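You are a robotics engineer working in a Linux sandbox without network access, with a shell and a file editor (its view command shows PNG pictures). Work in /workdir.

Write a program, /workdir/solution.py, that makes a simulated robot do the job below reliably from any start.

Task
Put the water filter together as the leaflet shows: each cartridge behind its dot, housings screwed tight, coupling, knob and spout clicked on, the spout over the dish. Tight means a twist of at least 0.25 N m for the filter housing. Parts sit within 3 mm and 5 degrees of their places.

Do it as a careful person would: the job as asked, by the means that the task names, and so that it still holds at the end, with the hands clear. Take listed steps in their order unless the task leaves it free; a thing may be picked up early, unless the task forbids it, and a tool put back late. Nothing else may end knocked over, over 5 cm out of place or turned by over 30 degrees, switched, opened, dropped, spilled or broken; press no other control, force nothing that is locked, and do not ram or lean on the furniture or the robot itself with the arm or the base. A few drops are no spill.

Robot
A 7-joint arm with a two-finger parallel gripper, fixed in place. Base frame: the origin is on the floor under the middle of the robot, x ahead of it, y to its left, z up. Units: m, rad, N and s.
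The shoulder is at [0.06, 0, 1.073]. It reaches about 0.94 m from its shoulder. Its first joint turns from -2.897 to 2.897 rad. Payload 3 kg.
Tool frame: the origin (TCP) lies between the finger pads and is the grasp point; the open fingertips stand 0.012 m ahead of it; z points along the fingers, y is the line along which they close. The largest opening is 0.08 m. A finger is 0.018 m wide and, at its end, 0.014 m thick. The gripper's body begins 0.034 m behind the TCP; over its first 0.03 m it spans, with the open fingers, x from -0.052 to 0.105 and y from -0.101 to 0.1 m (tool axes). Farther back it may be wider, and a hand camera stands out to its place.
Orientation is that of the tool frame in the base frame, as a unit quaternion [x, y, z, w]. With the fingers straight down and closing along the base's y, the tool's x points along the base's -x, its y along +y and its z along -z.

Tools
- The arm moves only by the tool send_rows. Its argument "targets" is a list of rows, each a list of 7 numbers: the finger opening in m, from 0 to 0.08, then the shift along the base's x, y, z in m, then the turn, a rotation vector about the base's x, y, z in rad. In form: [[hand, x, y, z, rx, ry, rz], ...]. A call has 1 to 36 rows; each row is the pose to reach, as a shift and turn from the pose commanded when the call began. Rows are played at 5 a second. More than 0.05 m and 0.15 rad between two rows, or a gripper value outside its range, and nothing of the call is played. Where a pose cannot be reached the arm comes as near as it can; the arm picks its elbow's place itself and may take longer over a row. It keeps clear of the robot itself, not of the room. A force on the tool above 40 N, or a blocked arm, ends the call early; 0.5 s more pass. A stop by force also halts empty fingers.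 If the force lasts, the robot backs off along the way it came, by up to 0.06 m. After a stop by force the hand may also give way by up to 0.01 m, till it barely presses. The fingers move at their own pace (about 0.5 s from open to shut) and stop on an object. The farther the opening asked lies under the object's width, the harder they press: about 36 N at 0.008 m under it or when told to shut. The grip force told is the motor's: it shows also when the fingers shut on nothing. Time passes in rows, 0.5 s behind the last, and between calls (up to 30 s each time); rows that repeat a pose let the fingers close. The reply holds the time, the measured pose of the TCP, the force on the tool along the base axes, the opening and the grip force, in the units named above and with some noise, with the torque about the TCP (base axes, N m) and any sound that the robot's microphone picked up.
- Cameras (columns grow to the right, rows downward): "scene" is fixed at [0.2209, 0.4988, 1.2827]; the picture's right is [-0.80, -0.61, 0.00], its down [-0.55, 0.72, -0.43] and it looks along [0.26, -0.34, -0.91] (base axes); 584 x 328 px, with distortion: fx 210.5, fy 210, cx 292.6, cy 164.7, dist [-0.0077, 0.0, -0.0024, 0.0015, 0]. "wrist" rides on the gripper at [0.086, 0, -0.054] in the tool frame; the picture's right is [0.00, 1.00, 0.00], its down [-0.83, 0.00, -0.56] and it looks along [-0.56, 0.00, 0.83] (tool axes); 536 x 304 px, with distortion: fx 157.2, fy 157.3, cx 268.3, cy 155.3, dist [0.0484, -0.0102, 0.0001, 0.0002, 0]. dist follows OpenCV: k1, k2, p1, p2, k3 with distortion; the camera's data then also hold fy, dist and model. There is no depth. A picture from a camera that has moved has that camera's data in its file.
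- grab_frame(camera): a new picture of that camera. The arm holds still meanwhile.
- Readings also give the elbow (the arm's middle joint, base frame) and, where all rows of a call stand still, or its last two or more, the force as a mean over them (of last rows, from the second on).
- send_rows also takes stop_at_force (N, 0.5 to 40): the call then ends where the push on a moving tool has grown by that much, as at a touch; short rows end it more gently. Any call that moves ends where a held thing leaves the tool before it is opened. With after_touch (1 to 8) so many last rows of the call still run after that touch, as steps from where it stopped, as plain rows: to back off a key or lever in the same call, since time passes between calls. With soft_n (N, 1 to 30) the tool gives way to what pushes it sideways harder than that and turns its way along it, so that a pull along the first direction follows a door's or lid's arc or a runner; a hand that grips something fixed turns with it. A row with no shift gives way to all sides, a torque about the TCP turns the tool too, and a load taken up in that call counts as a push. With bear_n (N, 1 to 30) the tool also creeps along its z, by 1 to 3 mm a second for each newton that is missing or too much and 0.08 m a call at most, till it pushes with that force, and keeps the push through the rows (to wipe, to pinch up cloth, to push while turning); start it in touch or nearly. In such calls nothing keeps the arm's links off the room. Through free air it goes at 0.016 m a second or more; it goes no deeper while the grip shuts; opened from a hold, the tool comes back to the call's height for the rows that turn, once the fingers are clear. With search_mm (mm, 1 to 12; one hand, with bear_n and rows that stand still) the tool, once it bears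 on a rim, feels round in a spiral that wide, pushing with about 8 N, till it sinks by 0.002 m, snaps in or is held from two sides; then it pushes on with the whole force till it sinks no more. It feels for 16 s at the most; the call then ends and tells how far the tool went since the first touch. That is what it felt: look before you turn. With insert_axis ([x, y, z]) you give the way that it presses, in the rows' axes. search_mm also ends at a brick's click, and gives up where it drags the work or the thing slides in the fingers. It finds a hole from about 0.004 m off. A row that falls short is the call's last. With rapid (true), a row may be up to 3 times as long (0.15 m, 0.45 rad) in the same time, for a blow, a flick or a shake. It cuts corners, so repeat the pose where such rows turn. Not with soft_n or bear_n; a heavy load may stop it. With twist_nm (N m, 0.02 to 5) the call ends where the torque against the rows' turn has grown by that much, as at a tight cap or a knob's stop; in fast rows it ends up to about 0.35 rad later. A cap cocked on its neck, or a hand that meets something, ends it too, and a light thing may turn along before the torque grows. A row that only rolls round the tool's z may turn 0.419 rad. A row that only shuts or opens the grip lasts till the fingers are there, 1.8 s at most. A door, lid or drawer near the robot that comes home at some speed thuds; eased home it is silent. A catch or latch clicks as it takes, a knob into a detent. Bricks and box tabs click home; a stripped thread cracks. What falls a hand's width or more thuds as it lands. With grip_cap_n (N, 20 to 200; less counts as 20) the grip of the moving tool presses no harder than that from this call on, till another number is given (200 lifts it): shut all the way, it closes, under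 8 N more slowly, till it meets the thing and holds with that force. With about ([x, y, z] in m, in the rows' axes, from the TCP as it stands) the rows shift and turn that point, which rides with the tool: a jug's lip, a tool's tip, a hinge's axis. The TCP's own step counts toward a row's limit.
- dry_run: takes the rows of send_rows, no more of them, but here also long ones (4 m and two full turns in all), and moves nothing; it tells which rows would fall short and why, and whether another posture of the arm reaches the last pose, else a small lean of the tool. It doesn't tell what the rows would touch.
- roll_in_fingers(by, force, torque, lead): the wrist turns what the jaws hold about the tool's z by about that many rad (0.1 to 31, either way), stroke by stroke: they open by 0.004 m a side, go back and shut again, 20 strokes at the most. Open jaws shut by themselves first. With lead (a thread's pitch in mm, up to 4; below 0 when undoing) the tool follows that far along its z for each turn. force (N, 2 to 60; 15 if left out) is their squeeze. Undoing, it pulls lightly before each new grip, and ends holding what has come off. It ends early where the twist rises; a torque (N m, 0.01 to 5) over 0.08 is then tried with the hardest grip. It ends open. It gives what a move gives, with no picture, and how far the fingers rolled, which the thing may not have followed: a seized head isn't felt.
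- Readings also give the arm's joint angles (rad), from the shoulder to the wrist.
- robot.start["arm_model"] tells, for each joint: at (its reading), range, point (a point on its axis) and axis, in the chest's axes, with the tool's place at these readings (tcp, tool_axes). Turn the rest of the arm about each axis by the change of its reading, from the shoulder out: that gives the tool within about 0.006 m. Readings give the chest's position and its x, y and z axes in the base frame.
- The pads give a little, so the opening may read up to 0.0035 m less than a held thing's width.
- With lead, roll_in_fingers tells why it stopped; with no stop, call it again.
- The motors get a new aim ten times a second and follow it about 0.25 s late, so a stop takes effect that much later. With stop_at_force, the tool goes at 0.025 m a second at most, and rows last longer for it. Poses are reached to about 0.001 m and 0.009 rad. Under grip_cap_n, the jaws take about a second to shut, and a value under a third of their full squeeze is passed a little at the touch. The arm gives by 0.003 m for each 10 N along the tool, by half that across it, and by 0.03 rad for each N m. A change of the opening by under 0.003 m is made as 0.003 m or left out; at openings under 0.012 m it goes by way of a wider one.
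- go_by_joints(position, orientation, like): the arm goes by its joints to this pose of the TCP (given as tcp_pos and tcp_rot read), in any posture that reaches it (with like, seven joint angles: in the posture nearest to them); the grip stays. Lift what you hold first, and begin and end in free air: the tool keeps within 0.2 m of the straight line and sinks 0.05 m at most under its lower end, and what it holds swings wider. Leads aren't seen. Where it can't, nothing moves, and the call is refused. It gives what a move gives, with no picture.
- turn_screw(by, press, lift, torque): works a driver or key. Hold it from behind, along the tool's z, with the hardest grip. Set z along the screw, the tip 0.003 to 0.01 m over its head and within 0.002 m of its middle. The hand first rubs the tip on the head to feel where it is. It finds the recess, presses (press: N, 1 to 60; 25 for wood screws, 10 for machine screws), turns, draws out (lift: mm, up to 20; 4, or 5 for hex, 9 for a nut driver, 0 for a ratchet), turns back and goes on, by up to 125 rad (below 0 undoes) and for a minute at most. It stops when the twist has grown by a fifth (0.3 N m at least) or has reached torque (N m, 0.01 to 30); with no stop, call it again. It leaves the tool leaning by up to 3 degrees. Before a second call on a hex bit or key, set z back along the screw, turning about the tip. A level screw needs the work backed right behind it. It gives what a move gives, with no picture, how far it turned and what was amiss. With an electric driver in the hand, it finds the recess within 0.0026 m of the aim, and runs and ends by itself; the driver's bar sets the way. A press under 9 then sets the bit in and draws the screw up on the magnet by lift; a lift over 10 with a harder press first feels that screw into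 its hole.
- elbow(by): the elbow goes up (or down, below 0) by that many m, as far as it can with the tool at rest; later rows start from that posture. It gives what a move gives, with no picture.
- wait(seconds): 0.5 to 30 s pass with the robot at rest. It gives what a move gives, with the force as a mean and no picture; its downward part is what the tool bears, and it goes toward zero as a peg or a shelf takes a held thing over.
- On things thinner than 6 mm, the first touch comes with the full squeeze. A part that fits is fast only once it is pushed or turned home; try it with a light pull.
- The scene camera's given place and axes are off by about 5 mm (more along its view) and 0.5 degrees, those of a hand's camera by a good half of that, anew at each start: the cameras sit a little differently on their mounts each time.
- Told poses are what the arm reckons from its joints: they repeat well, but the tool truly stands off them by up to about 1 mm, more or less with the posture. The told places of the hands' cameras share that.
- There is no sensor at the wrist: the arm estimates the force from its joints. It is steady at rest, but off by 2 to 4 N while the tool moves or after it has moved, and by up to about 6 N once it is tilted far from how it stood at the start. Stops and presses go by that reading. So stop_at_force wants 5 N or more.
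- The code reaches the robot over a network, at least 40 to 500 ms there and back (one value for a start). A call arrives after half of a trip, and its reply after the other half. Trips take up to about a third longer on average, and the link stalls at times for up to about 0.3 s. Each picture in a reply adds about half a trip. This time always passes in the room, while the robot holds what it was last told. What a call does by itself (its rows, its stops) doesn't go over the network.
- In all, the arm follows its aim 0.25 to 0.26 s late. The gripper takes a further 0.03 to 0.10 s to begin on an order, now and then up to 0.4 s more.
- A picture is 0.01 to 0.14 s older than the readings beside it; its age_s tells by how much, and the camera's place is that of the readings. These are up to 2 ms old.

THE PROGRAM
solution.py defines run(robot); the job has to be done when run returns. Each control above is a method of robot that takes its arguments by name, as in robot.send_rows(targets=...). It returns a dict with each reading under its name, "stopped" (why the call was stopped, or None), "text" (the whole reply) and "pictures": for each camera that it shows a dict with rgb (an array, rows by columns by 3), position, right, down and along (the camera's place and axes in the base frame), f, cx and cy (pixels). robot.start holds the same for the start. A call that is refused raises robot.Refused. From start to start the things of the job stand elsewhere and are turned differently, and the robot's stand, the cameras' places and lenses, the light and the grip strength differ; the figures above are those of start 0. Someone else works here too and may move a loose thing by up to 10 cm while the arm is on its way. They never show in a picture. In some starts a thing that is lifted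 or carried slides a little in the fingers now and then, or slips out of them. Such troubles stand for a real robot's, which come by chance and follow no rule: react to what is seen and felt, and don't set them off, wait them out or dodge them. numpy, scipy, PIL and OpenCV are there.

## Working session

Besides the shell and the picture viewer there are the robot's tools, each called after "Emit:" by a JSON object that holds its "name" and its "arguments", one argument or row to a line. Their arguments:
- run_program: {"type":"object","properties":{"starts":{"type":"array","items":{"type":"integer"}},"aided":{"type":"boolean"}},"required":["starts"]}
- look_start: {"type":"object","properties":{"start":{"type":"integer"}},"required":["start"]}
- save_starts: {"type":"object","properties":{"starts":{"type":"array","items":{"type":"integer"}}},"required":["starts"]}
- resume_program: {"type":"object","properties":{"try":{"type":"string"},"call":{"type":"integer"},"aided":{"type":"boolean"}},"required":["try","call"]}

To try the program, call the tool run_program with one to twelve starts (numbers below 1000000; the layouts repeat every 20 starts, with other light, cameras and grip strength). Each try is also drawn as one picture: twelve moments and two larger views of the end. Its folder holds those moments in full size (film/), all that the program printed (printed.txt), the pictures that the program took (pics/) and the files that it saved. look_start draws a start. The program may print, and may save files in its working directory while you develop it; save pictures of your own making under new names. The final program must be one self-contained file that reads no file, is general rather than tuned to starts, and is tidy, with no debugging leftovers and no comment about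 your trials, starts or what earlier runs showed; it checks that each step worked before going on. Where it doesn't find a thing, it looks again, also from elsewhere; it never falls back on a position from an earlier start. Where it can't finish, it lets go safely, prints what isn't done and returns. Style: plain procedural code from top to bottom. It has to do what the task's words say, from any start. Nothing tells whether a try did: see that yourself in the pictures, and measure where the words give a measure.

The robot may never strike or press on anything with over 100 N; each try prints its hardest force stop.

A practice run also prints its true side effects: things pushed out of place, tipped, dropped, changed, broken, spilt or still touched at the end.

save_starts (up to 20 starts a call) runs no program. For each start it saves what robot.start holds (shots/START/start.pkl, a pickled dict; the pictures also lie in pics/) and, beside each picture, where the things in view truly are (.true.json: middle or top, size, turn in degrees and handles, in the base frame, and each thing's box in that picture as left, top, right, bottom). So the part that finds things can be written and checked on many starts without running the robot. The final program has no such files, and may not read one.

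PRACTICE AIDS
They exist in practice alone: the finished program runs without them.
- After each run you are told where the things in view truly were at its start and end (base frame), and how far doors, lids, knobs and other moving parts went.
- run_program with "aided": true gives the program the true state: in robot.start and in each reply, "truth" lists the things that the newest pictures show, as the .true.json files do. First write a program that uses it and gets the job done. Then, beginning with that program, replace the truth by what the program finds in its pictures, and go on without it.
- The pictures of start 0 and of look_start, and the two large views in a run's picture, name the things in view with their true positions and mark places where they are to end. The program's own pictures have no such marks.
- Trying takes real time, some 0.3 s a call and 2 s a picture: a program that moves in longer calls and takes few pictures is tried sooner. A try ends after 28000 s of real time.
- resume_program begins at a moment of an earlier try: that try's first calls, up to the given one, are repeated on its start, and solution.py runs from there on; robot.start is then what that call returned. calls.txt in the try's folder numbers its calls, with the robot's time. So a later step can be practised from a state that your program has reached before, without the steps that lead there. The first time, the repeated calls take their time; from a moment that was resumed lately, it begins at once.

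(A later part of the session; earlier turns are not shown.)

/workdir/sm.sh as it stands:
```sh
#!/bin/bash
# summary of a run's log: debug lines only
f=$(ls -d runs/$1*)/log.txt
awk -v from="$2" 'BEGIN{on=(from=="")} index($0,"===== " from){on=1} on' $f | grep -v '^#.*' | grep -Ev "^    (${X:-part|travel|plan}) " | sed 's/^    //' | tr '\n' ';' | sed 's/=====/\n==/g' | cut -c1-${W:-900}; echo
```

Emit:
{"name": "run_program", "arguments": {
  "starts": [120,103,41,45,32,22,26,27,29,33,37,74],
  "aided": true
}}

```text
start 120: the program ran to its end; ended at 285 s after 162 calls; force stops 0; side effects: none; picture: runs/043_start120/film.png
truly, at the start (base frame, m): water filter base middle [0.464, 0.142, 0.744], turned -86.0 degrees; housing seal middle [0.297, 0.552, 0.734], turned -2.0 degrees; sediment cartridge middle [0.371, 0.384, 0.775], turned -2.0 degrees; cartridge cap middle [0.318, -0.104, 0.733], turned -5.0 degrees; housing seal middle [0.294, 0.467, 0.734], turned -2.0 degrees; carbon cartridge middle [0.376, 0.544, 0.775], turned -2.0 degrees; cartridge cap middle [0.312, -0.174, 0.733], turned -5.0 degrees; housing seal middle [0.291, 0.382, 0.734], turned -2.0 degrees; ceramic cartridge middle [0.374, 0.464, 0.775], turned -2.0 degrees; cartridge cap middle [0.306, -0.243, 0.733], turned -5.0 degrees; drip dish middle [0.392, -0.12, 0.733], turned -5.0 degrees; drip grille middle [0.382, -0.24, 0.736], turned -5.0 degrees; filter housing middle [0.457, 0.546, 0.79], turned -2.0 degrees; filter housing middle [0.453, 0.461, 0.79], turned -2.0 degrees; filter housing middle [0.45, 0.376, 0.79], turned -2.0 degrees; inlet coupling middle [0.471, -0.112, 0.738], turned -5.0 degrees
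truly, at the end (base frame, m): water filter base middle [0.464, 0.142, 0.744], turned -86.0 degrees; housing seal middle [0.297, 0.552, 0.734], turned -2.0 degrees; sediment cartridge middle [0.371, 0.384, 0.775], turned -2.0 degrees; cartridge cap middle [0.318, -0.104, 0.733], turned -5.0 degrees; housing seal middle [0.294, 0.467, 0.734], turned -2.0 degrees; carbon cartridge middle [0.376, 0.544, 0.775], turned -2.0 degrees; cartridge cap middle [0.312, -0.174, 0.733], turned -5.0 degrees; housing seal middle [0.291, 0.382, 0.734], turned -2.0 degrees; ceramic cartridge middle [0.374, 0.464, 0.775], turned -2.0 degrees; cartridge cap middle [0.306, -0.243, 0.733], turned -5.0 degrees; drip dish middle [0.426, 0.011, 0.737], turned -130.0 degrees; drip grille middle [0.426, 0.011, 0.746], turned -97.0 degrees; filter housing middle [0.457, 0.546, 0.79], turned -2.0 degrees; filter housing middle [0.453, 0.461, 0.79], turned -2.0 degrees; filter housing middle [0.45, 0.376, 0.79], turned -2.0 degrees; inlet coupling middle [0.471, -0.112, 0.738], turned -5.0 degrees
The water filter is put together.

start 103: the program ran to its end; ended at 176 s after 116 calls; force stops 0; side effects: none; picture: runs/043_start103/film.png
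truly, at the start (base frame, m): water filter base middle [0.396, 0.464, 0.744], turned -40.0 degrees; housing seal middle [0.0, 0.636, 0.734], turned 45.0 degrees; sediment cartridge middle [0.173, 0.576, 0.775], turned 45.0 degrees; cartridge cap middle [0.485, 0.14, 0.733], turned 47.0 degrees; housing seal middle [0.06, 0.576, 0.734], turned 45.0 degrees; carbon cartridge middle [0.06, 0.689, 0.775], turned 45.0 degrees; cartridge cap middle [0.535, 0.092, 0.733], turned 47.0 degrees; housing seal middle [0.12, 0.516, 0.734], turned 45.0 degrees; ceramic cartridge middle [0.117, 0.633, 0.775], turned 45.0 degrees; cartridge cap middle [0.586, 0.044, 0.733], turned 47.0 degrees; drip dish middle [0.544, 0.188, 0.733], turned 47.0 degrees; drip grille middle [0.631, 0.106, 0.736], turned 47.0 degrees; filter housing middle [0.113, 0.75, 0.79], turned 45.0 degrees; filter housing middle [0.173, 0.689, 0.79], turned 45.0 degrees; filter housing middle [0.233, 0.629, 0.79], turned 45.0 degrees; inlet coupling middle [0.587, 0.255, 0.738], turned 47.0 degrees
truly, at the end (base frame, m): water filter base middle [0.396, 0.464, 0.744], turned -40.0 degrees; housing seal middle [0.0, 0.636, 0.734], turned 45.0 degrees; sediment cartridge middle [0.173, 0.576, 0.775], turned 45.0 degrees; cartridge cap middle [0.485, 0.14, 0.733], turned 47.0 degrees; housing seal middle [0.06, 0.576, 0.734], turned 45.0 degrees; carbon cartridge middle [0.06, 0.689, 0.775], turned 45.0 degrees; cartridge cap middle [0.535, 0.092, 0.733], turned 47.0 degrees; housing seal middle [0.12, 0.516, 0.734], turned 45.0 degrees; ceramic cartridge middle [0.117, 0.633, 0.775], turned 45.0 degrees; cartridge cap middle [0.586, 0.044, 0.733], turned 47.0 degrees; drip dish middle [0.465, 0.347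, 0.737], turned 136.0 degrees; drip grille middle [0.466, 0.347, 0.746], turned -18.0 degrees; filter housing middle [0.113, 0.75, 0.79], turned 45.0 degrees; filter housing middle [0.173, 0.689, 0.79], turned 45.0 degrees; filter housing middle [0.233, 0.629, 0.79], turned 45.0 degrees; inlet coupling middle [0.587, 0.255, 0.738], turned 47.0 degrees
The water filter is put together.

start 41: the program ran to its end; ended at 292 s after 159 calls; force stops 0; side effects: none; picture: runs/043_start41/film.png
truly, at the start (base frame, m): water filter base middle [0.49, 0.143, 0.744], turned -99.0 degrees; housing seal middle [0.29, 0.57, 0.734], turned 1.0 degrees; sediment cartridge middle [0.372, 0.407, 0.775], turned 1.0 degrees; cartridge cap middle [0.28, -0.118, 0.733], turned 0.0 degrees; housing seal middle [0.291, 0.485, 0.734], turned 1.0 degrees; carbon cartridge middle [0.37, 0.567, 0.775], turned 1.0 degrees; cartridge cap middle [0.28, -0.188, 0.733], turned 0.0 degrees; housing seal middle [0.292, 0.4, 0.734], turned 1.0 degrees; ceramic cartridge middle [0.371, 0.487, 0.775], turned 1.0 degrees; cartridge cap middle [0.279, -0.258, 0.733], turned 0.0 degrees; drip dish middle [0.356, -0.128, 0.733], turned 0.0 degrees; drip grille middle [0.355, -0.248, 0.736], turned 0.0 degrees; filter housing middle [0.45, 0.573, 0.79], turned 1.0 degrees; filter housing middle [0.451, 0.488, 0.79], turned 1.0 degrees; filter housing middle [0.452, 0.403, 0.79], turned 1.0 degrees; inlet coupling middle [0.434, -0.114, 0.738], turned 0.0 degrees
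truly, at the end (base frame, m): water filter base middle [0.49, 0.143, 0.744], turned -99.0 degrees; housing seal middle [0.29, 0.57, 0.734], turned 1.0 degrees; sediment cartridge middle [0.372, 0.407, 0.775], turned 1.0 degrees; cartridge cap middle [0.28, -0.119, 0.733], turned 0.0 degrees; housing seal middle [0.291, 0.485, 0.734], turned 1.0 degrees; carbon cartridge middle [0.37, 0.567, 0.775], turned 1.0 degrees; cartridge cap middle [0.279, -0.189, 0.733], turned 0.0 degrees; housing seal middle [0.292, 0.4, 0.734], turned 1.0 degrees; ceramic cartridge middle [0.371, 0.487, 0.775], turned 1.0 degrees; cartridge cap middle [0.279, -0.259, 0.733], turned 0.0 degrees; drip dish middle [0.424, 0.025, 0.737], turned 104.0 degrees; drip grille middle [0.424, 0.025, 0.746], turned -136.0 degrees; filter housing middle [0.45, 0.573, 0.79], turned 1.0 degrees; filter housing middle [0.451, 0.488, 0.79], turned 1.0 degrees; filter housing middle [0.452, 0.403, 0.79], turned 1.0 degrees; inlet coupling middle [0.434, -0.115, 0.738], turned 0.0 degrees
Trouble: the spout slipped out of the fingers
The water filter is put together.

start 45: the program ran to its end; ended at 211 s after 141 calls; force stops 0; side effects: none; picture: runs/043_start45/film.png
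truly, at the start (base frame, m): water filter base middle [0.429, 0.139, 0.744], turned -88.0 degrees; housing seal middle [0.252, 0.565, 0.734], turned -1.0 degrees; sediment cartridge middle [0.328, 0.398, 0.775], turned -1.0 degrees; cartridge cap middle [0.253, -0.141, 0.733], turned 5.0 degrees; housing seal middle [0.25, 0.48, 0.734], turned -1.0 degrees; carbon cartridge middle [0.332, 0.558, 0.775], turned -1.0 degrees; cartridge cap middle [0.259, -0.211, 0.733], turned 5.0 degrees; housing seal middle [0.248, 0.395, 0.734], turned -1.0 degrees; ceramic cartridge middle [0.33, 0.478, 0.775], turned -1.0 degrees; cartridge cap middle [0.265, -0.281, 0.733], turned 5.0 degrees; drip dish middle [0.33, -0.145, 0.733], turned 5.0 degrees; drip grille middle [0.34, -0.264, 0.736], turned 5.0 degrees; filter housing middle [0.412, 0.561, 0.79], turned -1.0 degrees; filter housing middle [0.41, 0.476, 0.79], turned -1.0 degrees; filter housing middle [0.408, 0.391, 0.79], turned -1.0 degrees; inlet coupling middle [0.406, -0.123, 0.738], turned 5.0 degrees
truly, at the end (base frame, m): water filter base middle [0.429, 0.139, 0.744], turned -88.0 degrees; housing seal middle [0.252, 0.565, 0.734], turned -1.0 degrees; sediment cartridge middle [0.328, 0.398, 0.775], turned -1.0 degrees; cartridge cap middle [0.253, -0.141, 0.733], turned 5.0 degrees; housing seal middle [0.25, 0.48, 0.734], turned -1.0 degrees; carbon cartridge middle [0.332, 0.558, 0.775], turned -1.0 degrees; cartridge cap middle [0.259, -0.211, 0.733], turned 5.0 degrees; housing seal middle [0.248, 0.395, 0.734], turned -1.0 degrees; ceramic cartridge middle [0.33, 0.478, 0.775], turned -1.0 degrees; cartridge cap middle [0.265, -0.281, 0.733], turned 5.0 degrees; drip dish middle [0.389, 0.008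, 0.737], turned 35.0 degrees; drip grille middle [0.389, 0.009, 0.746], turned 55.0 degrees; filter housing middle [0.412, 0.561, 0.79], turned -1.0 degrees; filter housing middle [0.41, 0.476, 0.79], turned -1.0 degrees; filter housing middle [0.408, 0.391, 0.79], turned -1.0 degrees; inlet coupling middle [0.406, -0.123, 0.738], turned 5.0 degrees
The water filter is put together.

start 32: the program ran to its end; ended at 168 s after 117 calls; force stops 0; side effects: none; picture: runs/043_start32/film.png
truly, at the start (base frame, m): water filter base middle [0.601, 0.207, 0.744], turned -92.0 degrees; housing seal middle [0.408, 0.623, 0.734], turned -2.0 degrees; sediment cartridge middle [0.483, 0.456, 0.775], turned -2.0 degrees; cartridge cap middle [0.402, -0.061, 0.733], turned -1.0 degrees; housing seal middle [0.406, 0.538, 0.734], turned -2.0 degrees; carbon cartridge middle [0.488, 0.616, 0.775], turned -2.0 degrees; cartridge cap middle [0.401, -0.131, 0.733], turned -1.0 degrees; housing seal middle [0.403, 0.453, 0.734], turned -2.0 degrees; ceramic cartridge middle [0.486, 0.536, 0.775], turned -2.0 degrees; cartridge cap middle [0.4, -0.201, 0.733], turned -1.0 degrees; drip dish middle [0.478, -0.072, 0.733], turned -1.0 degrees; drip grille middle [0.477, -0.192, 0.736], turned -1.0 degrees; filter housing middle [0.568, 0.619, 0.79], turned -2.0 degrees; filter housing middle [0.566, 0.534, 0.79], turned -2.0 degrees; filter housing middle [0.563, 0.449, 0.79], turned -2.0 degrees; inlet coupling middle [0.556, -0.057, 0.738], turned -1.0 degrees
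truly, at the end (base frame, m): water filter base middle [0.601, 0.207, 0.744], turned -92.0 degrees; housing seal middle [0.408, 0.623, 0.734], turned -2.0 degrees; sediment cartridge middle [0.483, 0.456, 0.775], turned -2.0 degrees; cartridge cap middle [0.402, -0.061, 0.733], turned -1.0 degrees; housing seal middle [0.406, 0.538, 0.734], turned -2.0 degrees; carbon cartridge middle [0.488, 0.616, 0.775], turned -2.0 degrees; cartridge cap middle [0.401, -0.131, 0.733], turned -1.0 degrees; housing seal middle [0.403, 0.453, 0.734], turned -2.0 degrees; ceramic cartridge middle [0.486, 0.536, 0.775], turned -2.0 degrees; cartridge cap middle [0.4, -0.201, 0.733], turned -1.0 degrees; drip dish middle [0.551, 0.081, 0.737], turned 82.0 degrees; drip grille middle [0.551, 0.081, 0.746], turned -68.0 degrees; filter housing middle [0.568, 0.619, 0.79], turned -2.0 degrees; filter housing middle [0.566, 0.534, 0.79], turned -2.0 degrees; filter housing middle [0.563, 0.449, 0.79], turned -2.0 degrees; inlet coupling middle [0.556, -0.057, 0.738], turned -1.0 degrees
The water filter is put together.

start 22: the program ran to its end; ended at 321 s after 187 calls; force stops 0; side effects: none; picture: runs/043_start22/film.png
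truly, at the start (base frame, m): water filter base middle [0.551, 0.141, 0.744], turned -88.0 degrees; housing seal middle [0.358, 0.56, 0.734], turned 1.0 degrees; sediment cartridge middle [0.441, 0.397, 0.775], turned 1.0 degrees; cartridge cap middle [0.341, -0.095, 0.733], turned 0.0 degrees; housing seal middle [0.36, 0.475, 0.734], turned 1.0 degrees; carbon cartridge middle [0.439, 0.557, 0.775], turned 1.0 degrees; cartridge cap middle [0.341, -0.165, 0.733], turned 0.0 degrees; housing seal middle [0.361, 0.391, 0.734], turned 1.0 degrees; ceramic cartridge middle [0.44, 0.477, 0.775], turned 1.0 degrees; cartridge cap middle [0.341, -0.235, 0.733], turned 0.0 degrees; drip dish middle [0.417, -0.105, 0.733], turned 0.0 degrees; drip grille middle [0.417, -0.225, 0.736], turned 0.0 degrees; filter housing middle [0.518, 0.563, 0.79], turned 1.0 degrees; filter housing middle [0.52, 0.478, 0.79], turned 1.0 degrees; filter housing middle [0.521, 0.393, 0.79], turned 1.0 degrees; inlet coupling middle [0.495, -0.09, 0.738], turned 0.0 degrees
truly, at the end (base frame, m): water filter base middle [0.551, 0.141, 0.744], turned -88.0 degrees; housing seal middle [0.358, 0.56, 0.734], turned 1.0 degrees; sediment cartridge middle [0.441, 0.397, 0.775], turned 1.0 degrees; cartridge cap middle [0.342, -0.092, 0.733], turned 0.0 degrees; housing seal middle [0.36, 0.475, 0.734], turned 1.0 degrees; carbon cartridge middle [0.439, 0.557, 0.775], turned 1.0 degrees; cartridge cap middle [0.342, -0.162, 0.733], turned 0.0 degrees; housing seal middle [0.361, 0.391, 0.734], turned 1.0 degrees; ceramic cartridge middle [0.44, 0.477, 0.775], turned 1.0 degrees; cartridge cap middle [0.342, -0.232, 0.733], turned 0.0 degrees; drip dish middle [0.51, 0.013, 0.737], turned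 92.0 degrees; drip grille middle [0.509, 0.012, 0.746], turned -72.0 degrees; filter housing middle [0.518, 0.563, 0.79], turned 1.0 degrees; filter housing middle [0.52, 0.478, 0.79], turned 1.0 degrees; filter housing middle [0.521, 0.393, 0.79], turned 1.0 degrees; inlet coupling middle [0.496, -0.087, 0.738], turned 0.0 degrees
grille: DROPPED on purpose
The water filter is put together.

start 26: the program crashed; ended at 905 s after 474 calls; force stops 0; side effects: none; picture: runs/043_start26/film.png
truly, at the start (base frame, m): water filter base middle [0.584, 0.148, 0.744], turned -73.0 degrees; housing seal middle [0.414, 0.59, 0.734], turned -6.0 degrees; sediment cartridge middle [0.477, 0.418, 0.775], turned -6.0 degrees; cartridge cap middle [0.404, -0.151, 0.733], turned 4.0 degrees; housing seal middle [0.405, 0.505, 0.734], turned -6.0 degrees; carbon cartridge middle [0.493, 0.577, 0.775], turned -6.0 degrees; cartridge cap middle [0.408, -0.221, 0.733], turned 4.0 degrees; housing seal middle [0.397, 0.421, 0.734], turned -6.0 degrees; ceramic cartridge middle [0.485, 0.497, 0.775], turned -6.0 degrees; cartridge cap middle [0.413, -0.291, 0.733], turned 4.0 degrees; drip dish middle [0.48, -0.157, 0.733], turned 4.0 degrees; drip grille middle [0.488, -0.276, 0.736], turned 4.0 degrees; filter housing middle [0.573, 0.574, 0.79], turned -6.0 degrees; filter housing middle [0.564, 0.489, 0.79], turned -6.0 degrees; filter housing middle [0.556, 0.405, 0.79], turned -6.0 degrees; inlet coupling middle [0.557, -0.137, 0.738], turned 4.0 degrees
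truly, at the end (base frame, m): water filter base middle [0.584, 0.148, 0.744], turned -73.0 degrees; housing seal middle [0.414, 0.59, 0.734], turned -6.0 degrees; sediment cartridge middle [0.477, 0.418, 0.775], turned -6.0 degrees; cartridge cap middle [0.404, -0.151, 0.733], turned 4.0 degrees; housing seal middle [0.405, 0.505, 0.734], turned -6.0 degrees; carbon cartridge middle [0.493, 0.577, 0.775], turned -6.0 degrees; cartridge cap middle [0.408, -0.221, 0.733], turned 4.0 degrees; housing seal middle [0.397, 0.421, 0.734], turned -6.0 degrees; ceramic cartridge middle [0.485, 0.497, 0.775], turned -6.0 degrees; cartridge cap middle [0.413, -0.291, 0.733], turned 4.0 degrees; drip dish middle [0.577, 0.012, 0.737], turned 84.0 degrees; drip grille middle [0.577, 0.011, 0.746], turned -38.0 degrees; filter housing middle [0.573, 0.574, 0.79], turned -6.0 degrees; filter housing middle [0.564, 0.489, 0.79], turned -6.0 degrees; filter housing middle [0.556, 0.405, 0.79], turned -6.0 degrees; inlet coupling middle [0.557, -0.137, 0.738], turned 4.0 degrees
grille: DROPPED on purpose
grille: the fingers met something on the way to the grille
grille: the fingers met something on the way to the grille
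grille: the fingers met something on the way to the grille
grille: the fingers met something on the way to the grille
time cap

start 27: the program ran to its end; ended at 344 s after 227 calls; force stops 0; side effects: none; picture: runs/043_start27/film.png
truly, at the start (base frame, m): water filter base middle [0.404, 0.243, 0.744], turned -94.0 degrees; housing seal middle [0.247, 0.666, 0.734], turned -1.0 degrees; sediment cartridge middle [0.324, 0.5, 0.775], turned -1.0 degrees; cartridge cap middle [0.242, -0.033, 0.733], turned 6.0 degrees; housing seal middle [0.246, 0.581, 0.734], turned -1.0 degrees; carbon cartridge middle [0.327, 0.66, 0.775], turned -1.0 degrees; cartridge cap middle [0.25, -0.103, 0.733], turned 6.0 degrees; housing seal middle [0.244, 0.496, 0.734], turned -1.0 degrees; ceramic cartridge middle [0.326, 0.58, 0.775], turned -1.0 degrees; cartridge cap middle [0.258, -0.172, 0.733], turned 6.0 degrees; drip dish middle [0.319, -0.035, 0.733], turned 6.0 degrees; drip grille middle [0.332, -0.154, 0.736], turned 6.0 degrees; filter housing middle [0.407, 0.664, 0.79], turned -1.0 degrees; filter housing middle [0.405, 0.579, 0.79], turned -1.0 degrees; filter housing middle [0.404, 0.494, 0.79], turned -1.0 degrees; inlet coupling middle [0.395, -0.011, 0.738], turned 6.0 degrees
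truly, at the end (base frame, m): water filter base middle [0.404, 0.243, 0.744], turned -94.0 degrees; housing seal middle [0.247, 0.666, 0.734], turned -1.0 degrees; sediment cartridge middle [0.324, 0.5, 0.775], turned -1.0 degrees; cartridge cap middle [0.243, -0.033, 0.733], turned 6.0 degrees; housing seal middle [0.246, 0.581, 0.734], turned -1.0 degrees; carbon cartridge middle [0.327, 0.66, 0.775], turned -1.0 degrees; cartridge cap middle [0.251, -0.103, 0.733], turned 6.0 degrees; housing seal middle [0.244, 0.496, 0.734], turned -1.0 degrees; ceramic cartridge middle [0.326, 0.58, 0.775], turned -1.0 degrees; cartridge cap middle [0.259, -0.172, 0.733], turned 6.0 degrees; drip dish middle [0.352, 0.118, 0.737], turned 19.0 degrees; drip grille middle [0.352, 0.118, 0.746], turned 6.0 degrees; filter housing middle [0.407, 0.664, 0.79], turned -1.0 degrees; filter housing middle [0.405, 0.579, 0.79], turned -1.0 degrees; filter housing middle [0.404, 0.494, 0.79], turned -1.0 degrees; inlet coupling middle [0.396, -0.011, 0.738], turned 6.0 degrees
grille: the grille slipped out of the fingers
grille: DROPPED on purpose
grille: the fingers didn't close on the grille as they should
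The water filter is put together.

start 29: the program ran to its end; ended at 268 s after 165 calls; force stops 0; side effects: none; picture: runs/043_start29/film.png
truly, at the start (base frame, m): water filter base middle [0.579, 0.298, 0.744], turned -102.0 degrees; housing seal middle [0.4, 0.7, 0.734], turned 0.0 degrees; sediment cartridge middle [0.48, 0.535, 0.775], turned 0.0 degrees; cartridge cap middle [0.401, 0.047, 0.733], turned -5.0 degrees; housing seal middle [0.4, 0.615, 0.734], turned 0.0 degrees; carbon cartridge middle [0.48, 0.695, 0.775], turned 0.0 degrees; cartridge cap middle [0.395, -0.023, 0.733], turned -5.0 degrees; housing seal middle [0.4, 0.53, 0.734], turned 0.0 degrees; ceramic cartridge middle [0.48, 0.615, 0.775], turned 0.0 degrees; cartridge cap middle [0.39, -0.093, 0.733], turned -5.0 degrees; drip dish middle [0.476, 0.031, 0.733], turned -5.0 degrees; drip grille middle [0.466, -0.089, 0.736], turned -5.0 degrees; filter housing middle [0.56, 0.7, 0.79], turned 0.0 degrees; filter housing middle [0.56, 0.615, 0.79], turned 0.0 degrees; filter housing middle [0.56, 0.53, 0.79], turned 0.0 degrees; inlet coupling middle [0.555, 0.04, 0.738], turned -5.0 degrees
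truly, at the end (base frame, m): water filter base middle [0.579, 0.298, 0.744], turned -102.0 degrees; housing seal middle [0.4, 0.7, 0.734], turned 0.0 degrees; sediment cartridge middle [0.48, 0.535, 0.775], turned 0.0 degrees; cartridge cap middle [0.401, 0.047, 0.733], turned -5.0 degrees; housing seal middle [0.4, 0.615, 0.734], turned 0.0 degrees; cartridge cap middle [0.395, -0.023, 0.733], turned -5.0 degrees; housing seal middle [0.4, 0.53, 0.734], turned 0.0 degrees; cartridge cap middle [0.39, -0.093, 0.733], turned -5.0 degrees; drip dish middle [0.508, 0.183, 0.737], turned 39.0 degrees; drip grille middle [0.508, 0.183, 0.746], turned 36.0 degrees; filter housing middle [0.56, 0.7, 0.79], turned 0.0 degrees; filter housing middle [0.56, 0.615, 0.79], turned 0.0 degrees; filter housing middle [0.56, 0.53, 0.79], turned 0.0 degrees; inlet coupling middle [0.555, 0.04, 0.738], turned -5.0 degrees; tap knob middle [0.543, -0.11, 0.736], turned -5.0 degrees; tap spout middle [0.534, -0.034, 0.81], turned -95.0 degrees
grille: DROPPED on purpose
The water filter is put together.

start 33: the program ran to its end; ended at 282 s after 185 calls; force stops 0; side effects: none; picture: runs/043_start33/film.png
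truly, at the start (base frame, m): water filter base middle [0.501, 0.308, 0.744], turned -93.0 degrees; housing seal middle [0.309, 0.715, 0.734], turned -5.0 degrees; sediment cartridge middle [0.374, 0.543, 0.775], turned -5.0 degrees; cartridge cap middle [0.291, 0.055, 0.733], turned 0.0 degrees; housing seal middle [0.301, 0.63, 0.734], turned -5.0 degrees; carbon cartridge middle [0.388, 0.702, 0.775], turned -5.0 degrees; cartridge cap middle [0.291, -0.015, 0.733], turned 0.0 degrees; housing seal middle [0.294, 0.545, 0.734], turned -5.0 degrees; ceramic cartridge middle [0.381, 0.623, 0.775], turned -5.0 degrees; cartridge cap middle [0.291, -0.085, 0.733], turned 0.0 degrees; drip dish middle [0.367, 0.045, 0.733], turned 0.0 degrees; drip grille middle [0.367, -0.075, 0.736], turned 0.0 degrees; filter housing middle [0.468, 0.7, 0.79], turned -5.0 degrees; filter housing middle [0.461, 0.616, 0.79], turned -5.0 degrees; filter housing middle [0.453, 0.531, 0.79], turned -5.0 degrees; inlet coupling middle [0.445, 0.06, 0.738], turned 0.0 degrees
truly, at the end (base frame, m): water filter base middle [0.501, 0.308, 0.744], turned -93.0 degrees; housing seal middle [0.309, 0.715, 0.734], turned -5.0 degrees; sediment cartridge middle [0.374, 0.543, 0.775], turned -5.0 degrees; cartridge cap middle [0.292, 0.054, 0.733], turned 1.0 degrees; housing seal middle [0.301, 0.63, 0.734], turned -5.0 degrees; carbon cartridge middle [0.388, 0.702, 0.775], turned -5.0 degrees; cartridge cap middle [0.293, -0.016, 0.733], turned 1.0 degrees; housing seal middle [0.294, 0.545, 0.734], turned -5.0 degrees; ceramic cartridge middle [0.381, 0.623, 0.775], turned -5.0 degrees; drip dish middle [0.449, 0.183, 0.737], turned -10.0 degrees; drip grille middle [0.45, 0.183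, 0.746], turned -124.0 degrees; filter housing middle [0.468, 0.7, 0.79], turned -5.0 degrees; filter housing middle [0.461, 0.616, 0.79], turned -5.0 degrees; filter housing middle [0.453, 0.531, 0.79], turned -5.0 degrees; inlet coupling middle [0.446, 0.061, 0.738], turned 1.0 degrees; tap parts tray middle [0.387, -0.015, 0.731], turned -89.0 degrees
grille: DROPPED on purpose
The water filter is put together.

start 37: the program ran to its end; ended at 393 s after 268 calls; force stops 0; side effects: none; picture: runs/043_start37/film.png
truly, at the start (base frame, m): water filter base middle [0.516, 0.255, 0.744], turned -96.0 degrees; housing seal middle [0.341, 0.695, 0.734], turned -1.0 degrees; sediment cartridge middle [0.417, 0.528, 0.775], turned -1.0 degrees; cartridge cap middle [0.338, 0.016, 0.733], turned -1.0 degrees; housing seal middle [0.339, 0.61, 0.734], turned -1.0 degrees; carbon cartridge middle [0.421, 0.688, 0.775], turned -1.0 degrees; cartridge cap middle [0.337, -0.054, 0.733], turned -1.0 degrees; housing seal middle [0.337, 0.525, 0.734], turned -1.0 degrees; ceramic cartridge middle [0.419, 0.608, 0.775], turned -1.0 degrees; cartridge cap middle [0.335, -0.124, 0.733], turned -1.0 degrees; drip dish middle [0.414, 0.004, 0.733], turned -1.0 degrees; drip grille middle [0.411, -0.116, 0.736], turned -1.0 degrees; filter housing middle [0.501, 0.692, 0.79], turned -1.0 degrees; filter housing middle [0.499, 0.607, 0.79], turned -1.0 degrees; filter housing middle [0.497, 0.522, 0.79], turned -1.0 degrees; inlet coupling middle [0.492, 0.018, 0.738], turned -1.0 degrees
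truly, at the end (base frame, m): water filter base middle [0.516, 0.255, 0.744], turned -96.0 degrees; housing seal middle [0.341, 0.695, 0.734], turned -1.0 degrees; sediment cartridge middle [0.417, 0.528, 0.775], turned -1.0 degrees; cartridge cap middle [0.338, 0.015, 0.733], turned -1.0 degrees; housing seal middle [0.339, 0.61, 0.734], turned -1.0 degrees; carbon cartridge middle [0.421, 0.688, 0.775], turned -1.0 degrees; cartridge cap middle [0.337, -0.055, 0.733], turned -1.0 degrees; housing seal middle [0.337, 0.525, 0.734], turned -1.0 degrees; ceramic cartridge middle [0.419, 0.608, 0.775], turned -1.0 degrees; cartridge cap middle [0.336, -0.125, 0.733], turned -1.0 degrees; drip dish middle [0.456, 0.132, 0.737], turned -20.0 degrees; drip grille middle [0.457, 0.133, 0.746], turned 36.0 degrees; filter housing middle [0.501, 0.692, 0.79], turned -1.0 degrees; filter housing middle [0.499, 0.607, 0.79], turned -1.0 degrees; filter housing middle [0.497, 0.522, 0.79], turned -1.0 degrees; inlet coupling middle [0.492, 0.018, 0.738], turned -1.0 degrees
grille: DROPPED on purpose
grille: DROPPED on purpose
The water filter is put together.

start 74: the program ran to its end; ended at 175 s after 122 calls; force stops 0; side effects: none; picture: runs/043_start74/film.png
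truly, at the start (base frame, m): water filter base middle [0.547, 0.14, 0.744], turned -90.0 degrees; housing seal middle [0.342, 0.582, 0.734], turned 3.0 degrees; sediment cartridge middle [0.429, 0.42, 0.775], turned 3.0 degrees; cartridge cap middle [0.371, -0.119, 0.733], turned -12.0 degrees; housing seal middle [0.346, 0.497, 0.734], turned 3.0 degrees; carbon cartridge middle [0.422, 0.58, 0.775], turned 3.0 degrees; cartridge cap middle [0.356, -0.187, 0.733], turned -12.0 degrees; housing seal middle [0.35, 0.412, 0.734], turned 3.0 degrees; ceramic cartridge middle [0.426, 0.5, 0.775], turned 3.0 degrees; cartridge cap middle [0.341, -0.255, 0.733], turned -12.0 degrees; drip dish middle [0.443, -0.145, 0.733], turned -12.0 degrees; drip grille middle [0.417, -0.262, 0.736], turned -12.0 degrees; filter housing middle [0.502, 0.589, 0.79], turned 3.0 degrees; filter housing middle [0.506, 0.504, 0.79], turned 3.0 degrees; filter housing middle [0.509, 0.419, 0.79], turned 3.0 degrees; inlet coupling middle [0.523, -0.147, 0.738], turned -12.0 degrees
truly, at the end (base frame, m): water filter base middle [0.547, 0.14, 0.744], turned -90.0 degrees; housing seal middle [0.342, 0.582, 0.734], turned 3.0 degrees; sediment cartridge middle [0.429, 0.42, 0.775], turned 3.0 degrees; cartridge cap middle [0.371, -0.119, 0.733], turned -12.0 degrees; housing seal middle [0.346, 0.497, 0.734], turned 3.0 degrees; carbon cartridge middle [0.422, 0.58, 0.775], turned 3.0 degrees; cartridge cap middle [0.356, -0.187, 0.733], turned -12.0 degrees; housing seal middle [0.35, 0.412, 0.734], turned 3.0 degrees; ceramic cartridge middle [0.426, 0.5, 0.775], turned 3.0 degrees; cartridge cap middle [0.341, -0.255, 0.733], turned -12.0 degrees; drip dish middle [0.502, 0.012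, 0.737], turned 39.0 degrees; drip grille middle [0.502, 0.013, 0.746], turned -65.0 degrees; filter housing middle [0.502, 0.589, 0.79], turned 3.0 degrees; filter housing middle [0.506, 0.504, 0.79], turned 3.0 degrees; filter housing middle [0.509, 0.419, 0.79], turned 3.0 degrees; inlet coupling middle [0.523, -0.147, 0.738], turned -12.0 degrees
The water filter is put together.
```

```bash
cd /workdir; for s in 120 103 45 32 74 22 29 33; do echo "-- $s"; X='part|travel|plan|base|held|miss|bearer' W=520 ./sm.sh 043_start$s grille | tail -n +2; done; for s in 26 27 37; do echo "-- $s";  X='travel|plan|base|held|miss|bearer' W=620 ./sm.sh 043_start$s grille| tail -n +2; done
```

```text
-- 120
== grille;grip [-1.0, -0.5, 0.2] [-0.0, -0.0, -0.0] 0.43 T[-1.7,0.7,0.1]0;gap 0.2462;over seat grille [-0.6, -0.6, 0.0] 0 0.48;true [([0.426, 0.011, 0.737], 0), ([0.426, 0.011, 0.746], 0)];

-- 103
== grille;grip [-1.4, 0.6, 0.6] [-0.0, -0.0, -0.0] 0.34 T[-0.2,0.4,-0.2]0;gap 1.569;over seat grille [1.9, -1.1, 0.0] 0 0.51;true [([0.465, 0.347, 0.737], 0), ([0.466, 0.347, 0.746], 0)];

-- 45
== grille;grip [0.2, 0.2, 0.0] [-0.0, -0.0, -0.0] 0.41 T[-0.0,-0.3,0.5]0;gap 0.9333;over seat grille [0.4, -0.3, 0.0] 0 0.49;true [([0.389, 0.008, 0.737], 0), ([0.389, 0.009, 0.746], 0)];

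-- 32
== grille;grip [-1.3, 0.4, 0.3] [-0.0, -0.0, 0.0] 0.43 T[-0.2,0.4,-0.1]0;gap 1.943;over seat grille [-0.4, -2.4, 0.0] 0 0.55;true [([0.551, 0.081, 0.737], 0), ([0.551, 0.081, 0.746], 0)];

-- 74
== grille;grip [-0.6, 0.6, 0.1] [-0.0, -0.0, 0.0] 0.41 T[-0.5,-0.7,0.2]0;gap 1.359;over seat grille [-1.0, -0.5, 0.0] 0 0.52;true [([0.502, 0.012, 0.737], 0), ([0.502, 0.013, 0.746], 0)];

-- 22
== grille;grip [-0.8, -0.2, 0.2] [-0.0, 0.0, 0.0] 0.43 T[-1.0,0.3,0.2]0;TROUBLE DROPPED on purpose;
== grille;FAR grille [0.4265, -0.1739, 0.7255] 0 0.7711 [([0.426, -0.171, 0.728], 0)];NEAR grille [0.4274, -0.1711, 0.7275] 8 0.6531 [([0.426, -0.171, 0.728], 0)];FOUND grille [0.4266, -0.1708, 0.724] 0;CRAMPED 33.22;SET ASIDE spout;grip [1.1, 0.2, -0.0] [-0.0, 0.014, -0.0] 0.31 ;grip [-0.7, -0.2, -0.0] [-0.0, 0.0, 0.0] 0.3 T[0.9,0.7,-0.1]0;gap 1.195;over seat grille [-0.1, -0.7, 0.0] 0 0.52;true [([0.51, 0.013, 0.737], 0), ([0.509, 0.012, 0.746], 0)];

-- 29
== grille;grip [-1.8, -0.6, 0.4] [0.0, -0.0, -0.0] 0.41 T[-1.6,0.8,-0.1]0;TROUBLE DROPPED on purpose;
== grille;FAR grille [0.5011, 0.0521, 0.7255] 0 0.75 [([0.5, 0.054, 0.728], 0)];NEAR grille [0.5012, 0.0522, 0.7282] 1 0.599 [([0.5, 0.054, 0.728], 0)];FOUND grille [0.5007, 0.0522, 0.724] 0;grip [0.2, -0.6, -0.0] [0.0, 0.0, 0.0] 0.29 T[0.8,-0.7,-0.1]0;gap 1.306;over seat grille [1.0, -0.0, 0.0] 0 0.57;true [([0.508, 0.183, 0.737], 0), ([0.508, 0.183, 0.746], 0)];

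-- 33
== grille;grip [0.2, -0.0, -0.0] [-0.0, -0.0, 0.0] 0.39 T[-1.3,-0.0,0.4]0;TROUBLE DROPPED on purpose;
== grille;FAR grille [0.4189, 0.0121, 0.7335] 0 0.7123 [([0.42, 0.012, 0.728], 0)];NEAR grille [0.4195, 0.0118, 0.7285] 1 0.6925 [([0.42, 0.012, 0.728], 0)];FOUND grille [0.4188, 0.0119, 0.724] 0;grip [0.4, -0.1, -0.0] [0.0, 0.0, -0.0] 0.33 T[-1.1,-1.3,0.2]0;gap 1.119;over seat grille [0.6, 0.5, 0.0] 0 0.55;true [([0.449, 0.183, 0.737], 0), ([0.45, 0.183, 0.746], 0)];

-- 26
== grille;part grille [-0.9, 0.7] 0.52;part knob [-1.0, -0.3] 0.27;part coupling [-1.7, 0.3] 0.63;part cap 1 [-1.0, 0.7] 0.69;part cap 2 [-1.1, 0.5] 0.71;part cap 3 [-0.5, 0.6] 0.68;part spout [-0.9, 0.5] 0.52;part grille [0.4, -1.6] 0.49;grip [-1.0, 0.3, 0.2] [0.0, -0.0, 0.0] 0.47 T[-0.7,0.5,-0.1]0;TROUBLE DROPPED on purpose;
== grille;part coupling [2.1, -0.9] 0.67;part cap 1 [2.7, -0.0] 0.7;part spout [1.4, -1.2] 0.45;FAR grille [0.6849, 0.0383, 0.7571] 14 0.2166 [([0.576, 0.011, 0.748], 175)];NEAR grille [0.6724, 0.0347, 0.7535] 13 0.07165 [([0.576, 0.011, 0.748], 175)];FAR grille [0.6344, 0.094, 0.7582] 16 0.2096 [([0.576, 0.011, 0.748], 175)];NEAR grille [0.6335, 0.0954, 0.7753] 23 0.1059 [([0.576, 0.011, 0.748], 175)];part housing 1 [-1.7, -0.9] 0.49;FAR grille [0.5768, 0.0113, 0.7495] 0 0.614 [([0.576, 0.011, 0.748], 175)];NEAR grille [0.5692, 0.0037, 0.733] 14 0.2438 [([0.576, 0.011, 0.748], 175)];FOUND grille [0.5691, 0.0039,
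== grille;NEAR grille [0.5623, 0.0092, 0.7424] 4 0.2069 [([0.576, 0.011, 0.748], 175)];part coupling [0.7, -0.5] 0.7;part cap 1 [0.1, 0.3] 0.7;part spout [0.0, 0.6] 0.45;FAR grille [0.6729, 0.0345, 0.7514] 13 0.258 [([0.576, 0.011, 0.748], 175)];NEAR grille [0.6823, 0.0372, 0.7554] 16 0.08758 [([0.576, 0.011, 0.748], 175)];FAR grille [0.6089, 0.1695, 0.7619] 2 0.2135 [([0.576, 0.011, 0.748], 175)];NEAR grille [0.6167, 0.1688, 0.7698] 4 0.114 [([0.576, 0.011, 0.748], 175)];part housing 1 [-0.1, 0.3] 0.47;FAR grille [0.5768, 0.0113, 0.7495] 0 0.6367 [([0.576, 0.011, 0.748], 175)];NEAR grille [0.5689, 0.0042, 0.7342
== grille;NEAR grille [0.5682, 0.0041, 0.7358] 16 0.2396 [([0.576, 0.011, 0.748], 175)];FOUND grille [0.5677, 0.0025, 0.7305] 16;CRAMPED 7.246;DRAG grille [0.5682, 0.0041, 0.7446] -1.83 [[1.0, 1.0, 2.0], [1.0, 1.0, 1.0], [0.0, 1.0, 1.0], [0.0, 1.0, 0.0], [0.0, 0.0, 0.0], [0.0, 0.0, 1.0], [1.0, 0.0, 1.0], [0.0, 1.0, 1.0], [0.0, 1.0, 2.0], [1.0, 1.0, 1.0], [2.0, 0.0, 1.0], [1.0, 1.0, 0.0]];NEAR grille [0.5608, 0.0042, 0.7468] 2 0.2244 [([0.577, 0.011, 0.746], 180)];part coupling [0.7, -0.1] 0.7;part cap 1 [-0.0, -0.4] 0.69;part cap 2 [3.0, 0.7] 0.71;part spout [0.4, -0.5] 0.41;FAR grille [0.5775, 0.0113, 0.7455] 0 
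== grille;NEAR grille [0.5631, 0.0089, 0.7387] 2 0.2253 [([0.577, 0.011, 0.746], 180)];part coupling [1.0, -0.2] 0.69;part cap 1 [-0.1, 0.5] 0.69;part spout [-0.6, 1.0] 0.44;FAR grille [0.5769, 0.0107, 0.7455] 0 0.548 [([0.577, 0.011, 0.746], 180)];NEAR grille [0.5695, 0.0036, 0.731] 13 0.5406 [([0.577, 0.011, 0.746], 180)];FOUND grille [0.5688, 0.0024, 0.7256] 13;part grille [-0.5, 11.1] 0.43;TROUBLE the fingers met something on the way to the grille;
== grille;NEAR grille [0.5711, 0.0037, 0.7325] 13 0.4455 [([0.577, 0.011, 0.746], 180)];FOUND grille [0.5703, 0.0025, 0.7271] 13;CRAMPED 8.796;DRAG grille [0.5711, 0.0037, 0.7405] -1.66 [[1.0, 0.0, 2.0], [1.0, 1.0, 1.0], [2.0, 1.0, 1.0], [0.0, 0.0, 1.0], [1.0, 1.0, 1.0], [0.0, 0.0, 1.0], [1.0, 0.0, 0.0], [0.0, 1.0, 2.0], [0.0, 1.0, 1.0], [1.0, 1.0, 1.0], [2.0, 1.0, 1.0], [1.0, 1.0, 1.0]];NEAR grille [0.561, 0.0043, 0.7471] 4 0.2205 [([0.577, 0.011, 0.746], 180)];

-- 27
== grille;part grille [-1.0, -0.6] 0.27;part knob [-1.2, 1.2] 0.59;part coupling [-2.1, 1.1] 0.66;part cap 3 [-1.5, -0.4] 0.62;part spout [-1.3, -0.5] 0.38;part grille [0.4, -0.5] 0.43;grip [-0.7, 0.9, -0.0] [0.0, 0.0, 0.0] 0.33 T[-0.0,-1.5,0.2]0;LOW DROP;TROUBLE the grille slipped out of the fingers;
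== grille;NEAR grille [0.3329, -0.1522, 0.7364] 4 0.5097 [([0.333, -0.153, 0.736], 0)];FOUND grille [0.3334, -0.1527, 0.732] 0;part grille [-0.3, 1.1] 0.28;part knob [-0.3, -0.7] 0.6;part coupling [-0.1, -0.4] 0.66;part cap 3 [0.1, -0.5] 0.62;part spout [-0.5, -0.3] 0.39;part grille [0.4, -0.2] 0.42;grip [-1.0, 0.9, 0.0] [0.0, -0.0, 0.0] 0.35 T[0.0,-0.7,-0.0]0;TROUBLE DROPPED on purpose;
== grille;part coupling [1.9, 0.3] 0.64;part cap 1 [-0.5, -0.2] 0.62;part spout [1.0, 1.6] 0.38;FAR grille [0.3505, 0.1213, 0.7415] 0 0.5904 [([0.35, 0.119, 0.746], 0)];NEAR grille [0.3465, 0.1277, 0.7476] 3 0.3176 [([0.35, 0.119, 0.746], 0)];FOUND grille [0.3466, 0.1277, 0.7424] 0;part grille [4.2, -5.8] 0.25;part coupling [0.8, -1.2] 0.57;part cap 1 [0.4, 0.1] 0.65;part cap 2 [-0.2, 0.2] 0.66;part grille [-0.2, -1.2] 0.51;TROUBLE the fingers didn't close on the grille as they should;
== grille;NEAR grille [0.3529, 0.1185, 0.7493] 3 0.6652 [([0.352, 0.118, 0.746], 0)];FOUND grille [0.3529, 0.1183, 0.7437] 0;over seat grille [2.4, -0.4, 0.0] 0 0.49;true [([0.352, 0.118, 0.737], 0), ([0.352, 0.118, 0.746], 0)];

-- 37
== grille;part grille [-0.7, -1.0] 0.48;part knob [-0.8, -0.5] 0.62;part coupling [-1.1, 0.4] 0.66;part cap 1 [-1.0, -0.9] 0.66;part cap 2 [-1.0, -1.0] 0.67;part cap 3 [-0.6, -0.6] 0.67;part grille [-0.6, -0.4] 0.38;grip [-0.3, -0.4, -0.0] [-0.0, 0.0, -0.0] 0.41 T[-0.3,-0.3,-0.1]0;TROUBLE DROPPED on purpose;
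== grille;part knob [0.5, 0.1] 0.59;part coupling [0.6, 0.3] 0.64;part cap 1 [0.1, -0.0] 0.66;part cap 2 [0.2, -0.3] 0.67;part cap 3 [0.1, -0.3] 0.66;FAR grille [0.4138, -0.1187, 0.7335] 0 0.8125 [([0.414, -0.118, 0.736], 0)];NEAR grille [0.4142, -0.1182, 0.7363] 1 0.5825 [([0.414, -0.118, 0.736], 0)];FOUND grille [0.4134, -0.1181, 0.732] 0;part grille [-0.1, -0.2] 0.38;part knob [-0.2, 0.6] 0.65;part coupling [-0.7, -0.3] 0.71;part cap 2 [0.0, 0.5] 0.67;part cap 3 [0.1, 0.5] 0.65;part spout [-0.7, -0.2] 0.45;part grille [0.1, 0.9] 0.45;grip [0.2, -0.4, -0.0] [-0.0, 0.0, -0.0] 0.42 T[-0.8,-0.5,0.0]0;TROUBLE DROPP
== grille;part coupling [1.7, -0.6] 0.68;part cap 1 [1.0, 0.7] 0.65;part spout [1.9, -0.6] 0.41;FAR grille [0.4554, 0.0552, 0.7295] 0 0.7004 [([0.454, 0.058, 0.734], 164)];NEAR grille [0.4544, 0.0571, 0.7346] 15 0.6381 [([0.454, 0.058, 0.734], 164)];FOUND grille [0.4545, 0.0586, 0.7292] 15;part grille [0.3, -0.1] 0.47;part coupling [-1.1, 0.2] 0.69;part cap 1 [-0.5, -0.9] 0.63;part grille [-0.3, -0.1] 0.5;SET DOWN [0.4132, 0.0034, 0.7373] -1;letting go [0.2, 0.0, 2.1];NEAR grille [0.4128, 0.0041, 0.7284] 1 0.6992 [([0.413, 0.005, 0.728], 180)];FOUND grille [0.4121, 0.0042, 0.724] 0;part grille [0.2, 0.0] 0.52;par
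```

```bash
cd /workdir && awk '/===== swivel/{on=1} /===== grille/{on=0} on' runs/043_start41/log.txt | cut -c1-200 | head -60
```

```text
    ===== swivel
    plan 0 [0.0, 0.0, 0.0] [-0.4, -0.4, -0.0, 2.8, -0.0, 0.8, 1.0]
    travel 0 1
#42 go_by  t78 p[0.4067, -0.1305, 0.9709] F[-0.7, -2.5, -1.8] T[0.26, -0.25, -0.05] w0.08 q[-0.4, -0.4, 0.0, 2.8, 0.0, 0.8, 1.0] 
#43 send_  t80 p[0.4059, -0.1302, 0.9718] F[-0.2, -2.4, -3.0] T[0.34, -0.18, -0.05] w0.08 q 
#44 look
    part spout [-1.0, 0.3] 0.41
    plan 0.96 [0.0, 0.0, 0.0] [-0.4, 0.1, 0.0, 2.5, -0.0, 0.6, -3.4]
    travel 0 1
#45 go_by  t88 p[0.4632, -0.1889, 0.9485] F[-2.5, -2.0, 0.2] T[0.25, -0.17, 0.07] w0.08 q[-0.4, -0.1, -0.1, 2.5, -0.0, 0.8, -3.4] 
#46 send_  t89 p[0.4631, -0.189, 0.9486] F[-2.5, -2.1, 0.2] T[0.26, -0.17, 0.06] w0.08 q 
#47 send_  t90 p[0.4622, -0.1894, 0.9485] F[-2.6, -1.9, -0.1] T[0.26, -0.2, 0.05] w0.04 q mean force: [-2.6, -1.93, -0.09]
#48 look
    part spout [1.2, 0.6] 0.48
    part dish [-1.0, -1.9] 0.56
    part grille [-4.0, -3.4] 0.21
    part knob [2.1, -0.9] 0.62
    part coupling [-0.2, 0.2] 0.6
    part cap 1 [0.4, 0.6] 0.53
    part cap 3 [1.2, -0.4] 0.45
#49 send_  t92 p[0.4636, -0.189, 0.9292] F[-1.8, -3.3, -0.5] T[0.39, -0.17, 0.1] w0.04 q 
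#50 send_  t94 p[0.4626, -0.1896, 0.9206] F[0.2, -1.4, -1.4] T[0.24, 0.1, 0.13] w0.04 q mean force: [0.07, -1.47, -1.28]
#51 look
    part spout [-0.5, -0.1] 0.5
#52 send_  t96 p[0.4627, -0.1896, 0.9176] F[-1.3, -0.8, -2.1] T[0.18, -0.07, 0.13] w0.04 q 
#53 send_  t97 p[0.462, -0.1887, 0.9146] F[-0.8, -0.7, -2.5] T[0.11, -0.03, 0.18] w0.04 q 
#54 send_ {'stop_at_force': 10} t100 p[0.4625, -0.1895, 0.8711] F[-3.3, 0.0, -2.5] T[-0.03, -0.36, 0.13] w0.04 q mean force: [-3.24, -0.08, -2.54]
#55 send_  t102 p[0.4625, -0.1888, 0.8713] F[-2.3, 2.0, -2.2] T[0.25, -0.49, 0.08] w0.0115 q mean force: [-2.77, 1.1, -2.29]
#56 look
    grip [1.9, -0.6, -0.3] [0.001, 0.012, -0.0] 0.33 
#57 send_  t104 p[0.4764, -0.1908, 0.8719] F[-3.0, -2.2, -0.6] T[0.04, -0.33, -0.15] w0.0 q stopped in row 5: the held thing left the tool; the commanded pose is now the measured one
    TROUBLE the spout slipped out of the fingers
    ===== dish
#58 send_  t107 p[0.4766, -0.1905, 0.9205] F[-0.4, -3.2, -3.3] T[0.31, -0.07, -0.31] w0.0 q 
#59 send_  t108 p[0.4756, -0.1907, 0.9499] F[-0.5, -2.8, -2.7] T[0.27, -0.1, -0.21] w0.0 q 
#60 send_  t110 p[0.476, -0.1909, 0.9499] F[-0.1, -2.8, -2.3] T[0.27, -0.08, -0.2] w0.08 q mean force: [-0.13, -2.87, -2.31]
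    plan 0 [0.0, 0.0, 0.0] [-0.5, -0.2, -0.0, 2.7, -0.0, 0.7, 1.0]
    travel 0 1
#61 go_by  t117 p[0.4223, -0.1887, 0.9573] F[0.4, -1.6, -0.9] T[0.08, -0.14, 0.02] w0.08 q[-0.5, -0.2, -0.0, 2.7, -0.0, 0.7, 1.0] 
#62 send_  t118 p[0.4219, -0.189, 0.9568] F[0.3, -2.1, -1.3] T[0.15, -0.12, 0.07] w0.08 q 
#63 look
    plan 0 [0.0, 0.0, 0.0] [-0.5, -0.2, -0.0, 2.7, -0.0, 0.7, 0.0]
    travel 0 1
#64 go_by  t121 p[0.4214, -0.1892, 0.9566] F[-0.7, -0.2, -1.7] T[0.13, -0.11, 0.08] w0.08 q[-0.5, -0.2, -0.0, 2.7, -0.0, 0.7, 0.0] 
#65 send_  t122 p[0.4228, -0.1886, 0.9577] F[-1.2, -1.4, -2.0] T[0.19, -0.11, 0.05] w0.08 q 
#66 look
    plan 0 [0.0, 0.0, 0.0] [-0.5, -0.2, -0.0, 2.7, -0.0, 0.7, -1.0]
    travel 0 1
#67 go_by  t125 p[0.4217, -0.1888, 0.9573] F[-0.7, -1.5, -1.9] T[0.08, -0.02, -0.06] w0.08 q[-0.4, -0.2, -0.1, 2.7, -0.0, 0.7, -1.0] 
#68 send_  t126 p[0.4218, -0.1889, 0.9573] F[-0.6, -2.1, -2.0] T[0.14, -0.03, -0.05] w0.08 q 
#69 look
    NEAR spout [0.4209, -0.1901, 0.8069] 5 0.3801 []
    FOUND spout [0.4741, -0.19, 0.725] 5
    plan 3.43 [0.0247, 0.0247, 0.0] [0.8, 0.6, -0.7, 2.8, 0.5, 0.1, 1.5]
    travel 0.15 3
#70 go_by  t134 p[0.5422, -0.202, 1.0868] F[-1.4, -1.1, -0.3] T[0.06, -0.18, 0.12] w0.08 q[0.8, -0.4, -1.1, 2.3, -0.5, 0.9, 0.6] 
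#71 go_by  t137 p[0.6215, -0.1474, 1.13] F[-0.8, -1.3, -2.0] T[0.16, -0.09, 0.02] w0.08 q[1.5, 0.2, -1.7, 2.0, -0.1, 1.0, 1.0] 
#72 go_by  t139 p[0.3812, -0.1041, 0.9502] F[0.2, -0.1, -0.5] T[0.19, 0.17, -0.04] w0.08 q[2.0, 0.8, -2.0, 2.8, 0.4, 0.8, 1.5] 
#73 send_  t140 p[0.3811, -0.1039, 0.9513] F[-0.8, 0.5, -1.0] T[0.09, 0.06, -0.02] w0.08 q 
#74 send_  t142 p[0.3811, -0.1039, 0.9513] F[-0.9, 0.6, -1.0] T[0.08, 0.05, -0.01] w0.0759 q mean force: [-0.83, 0.53, -0.99]
```

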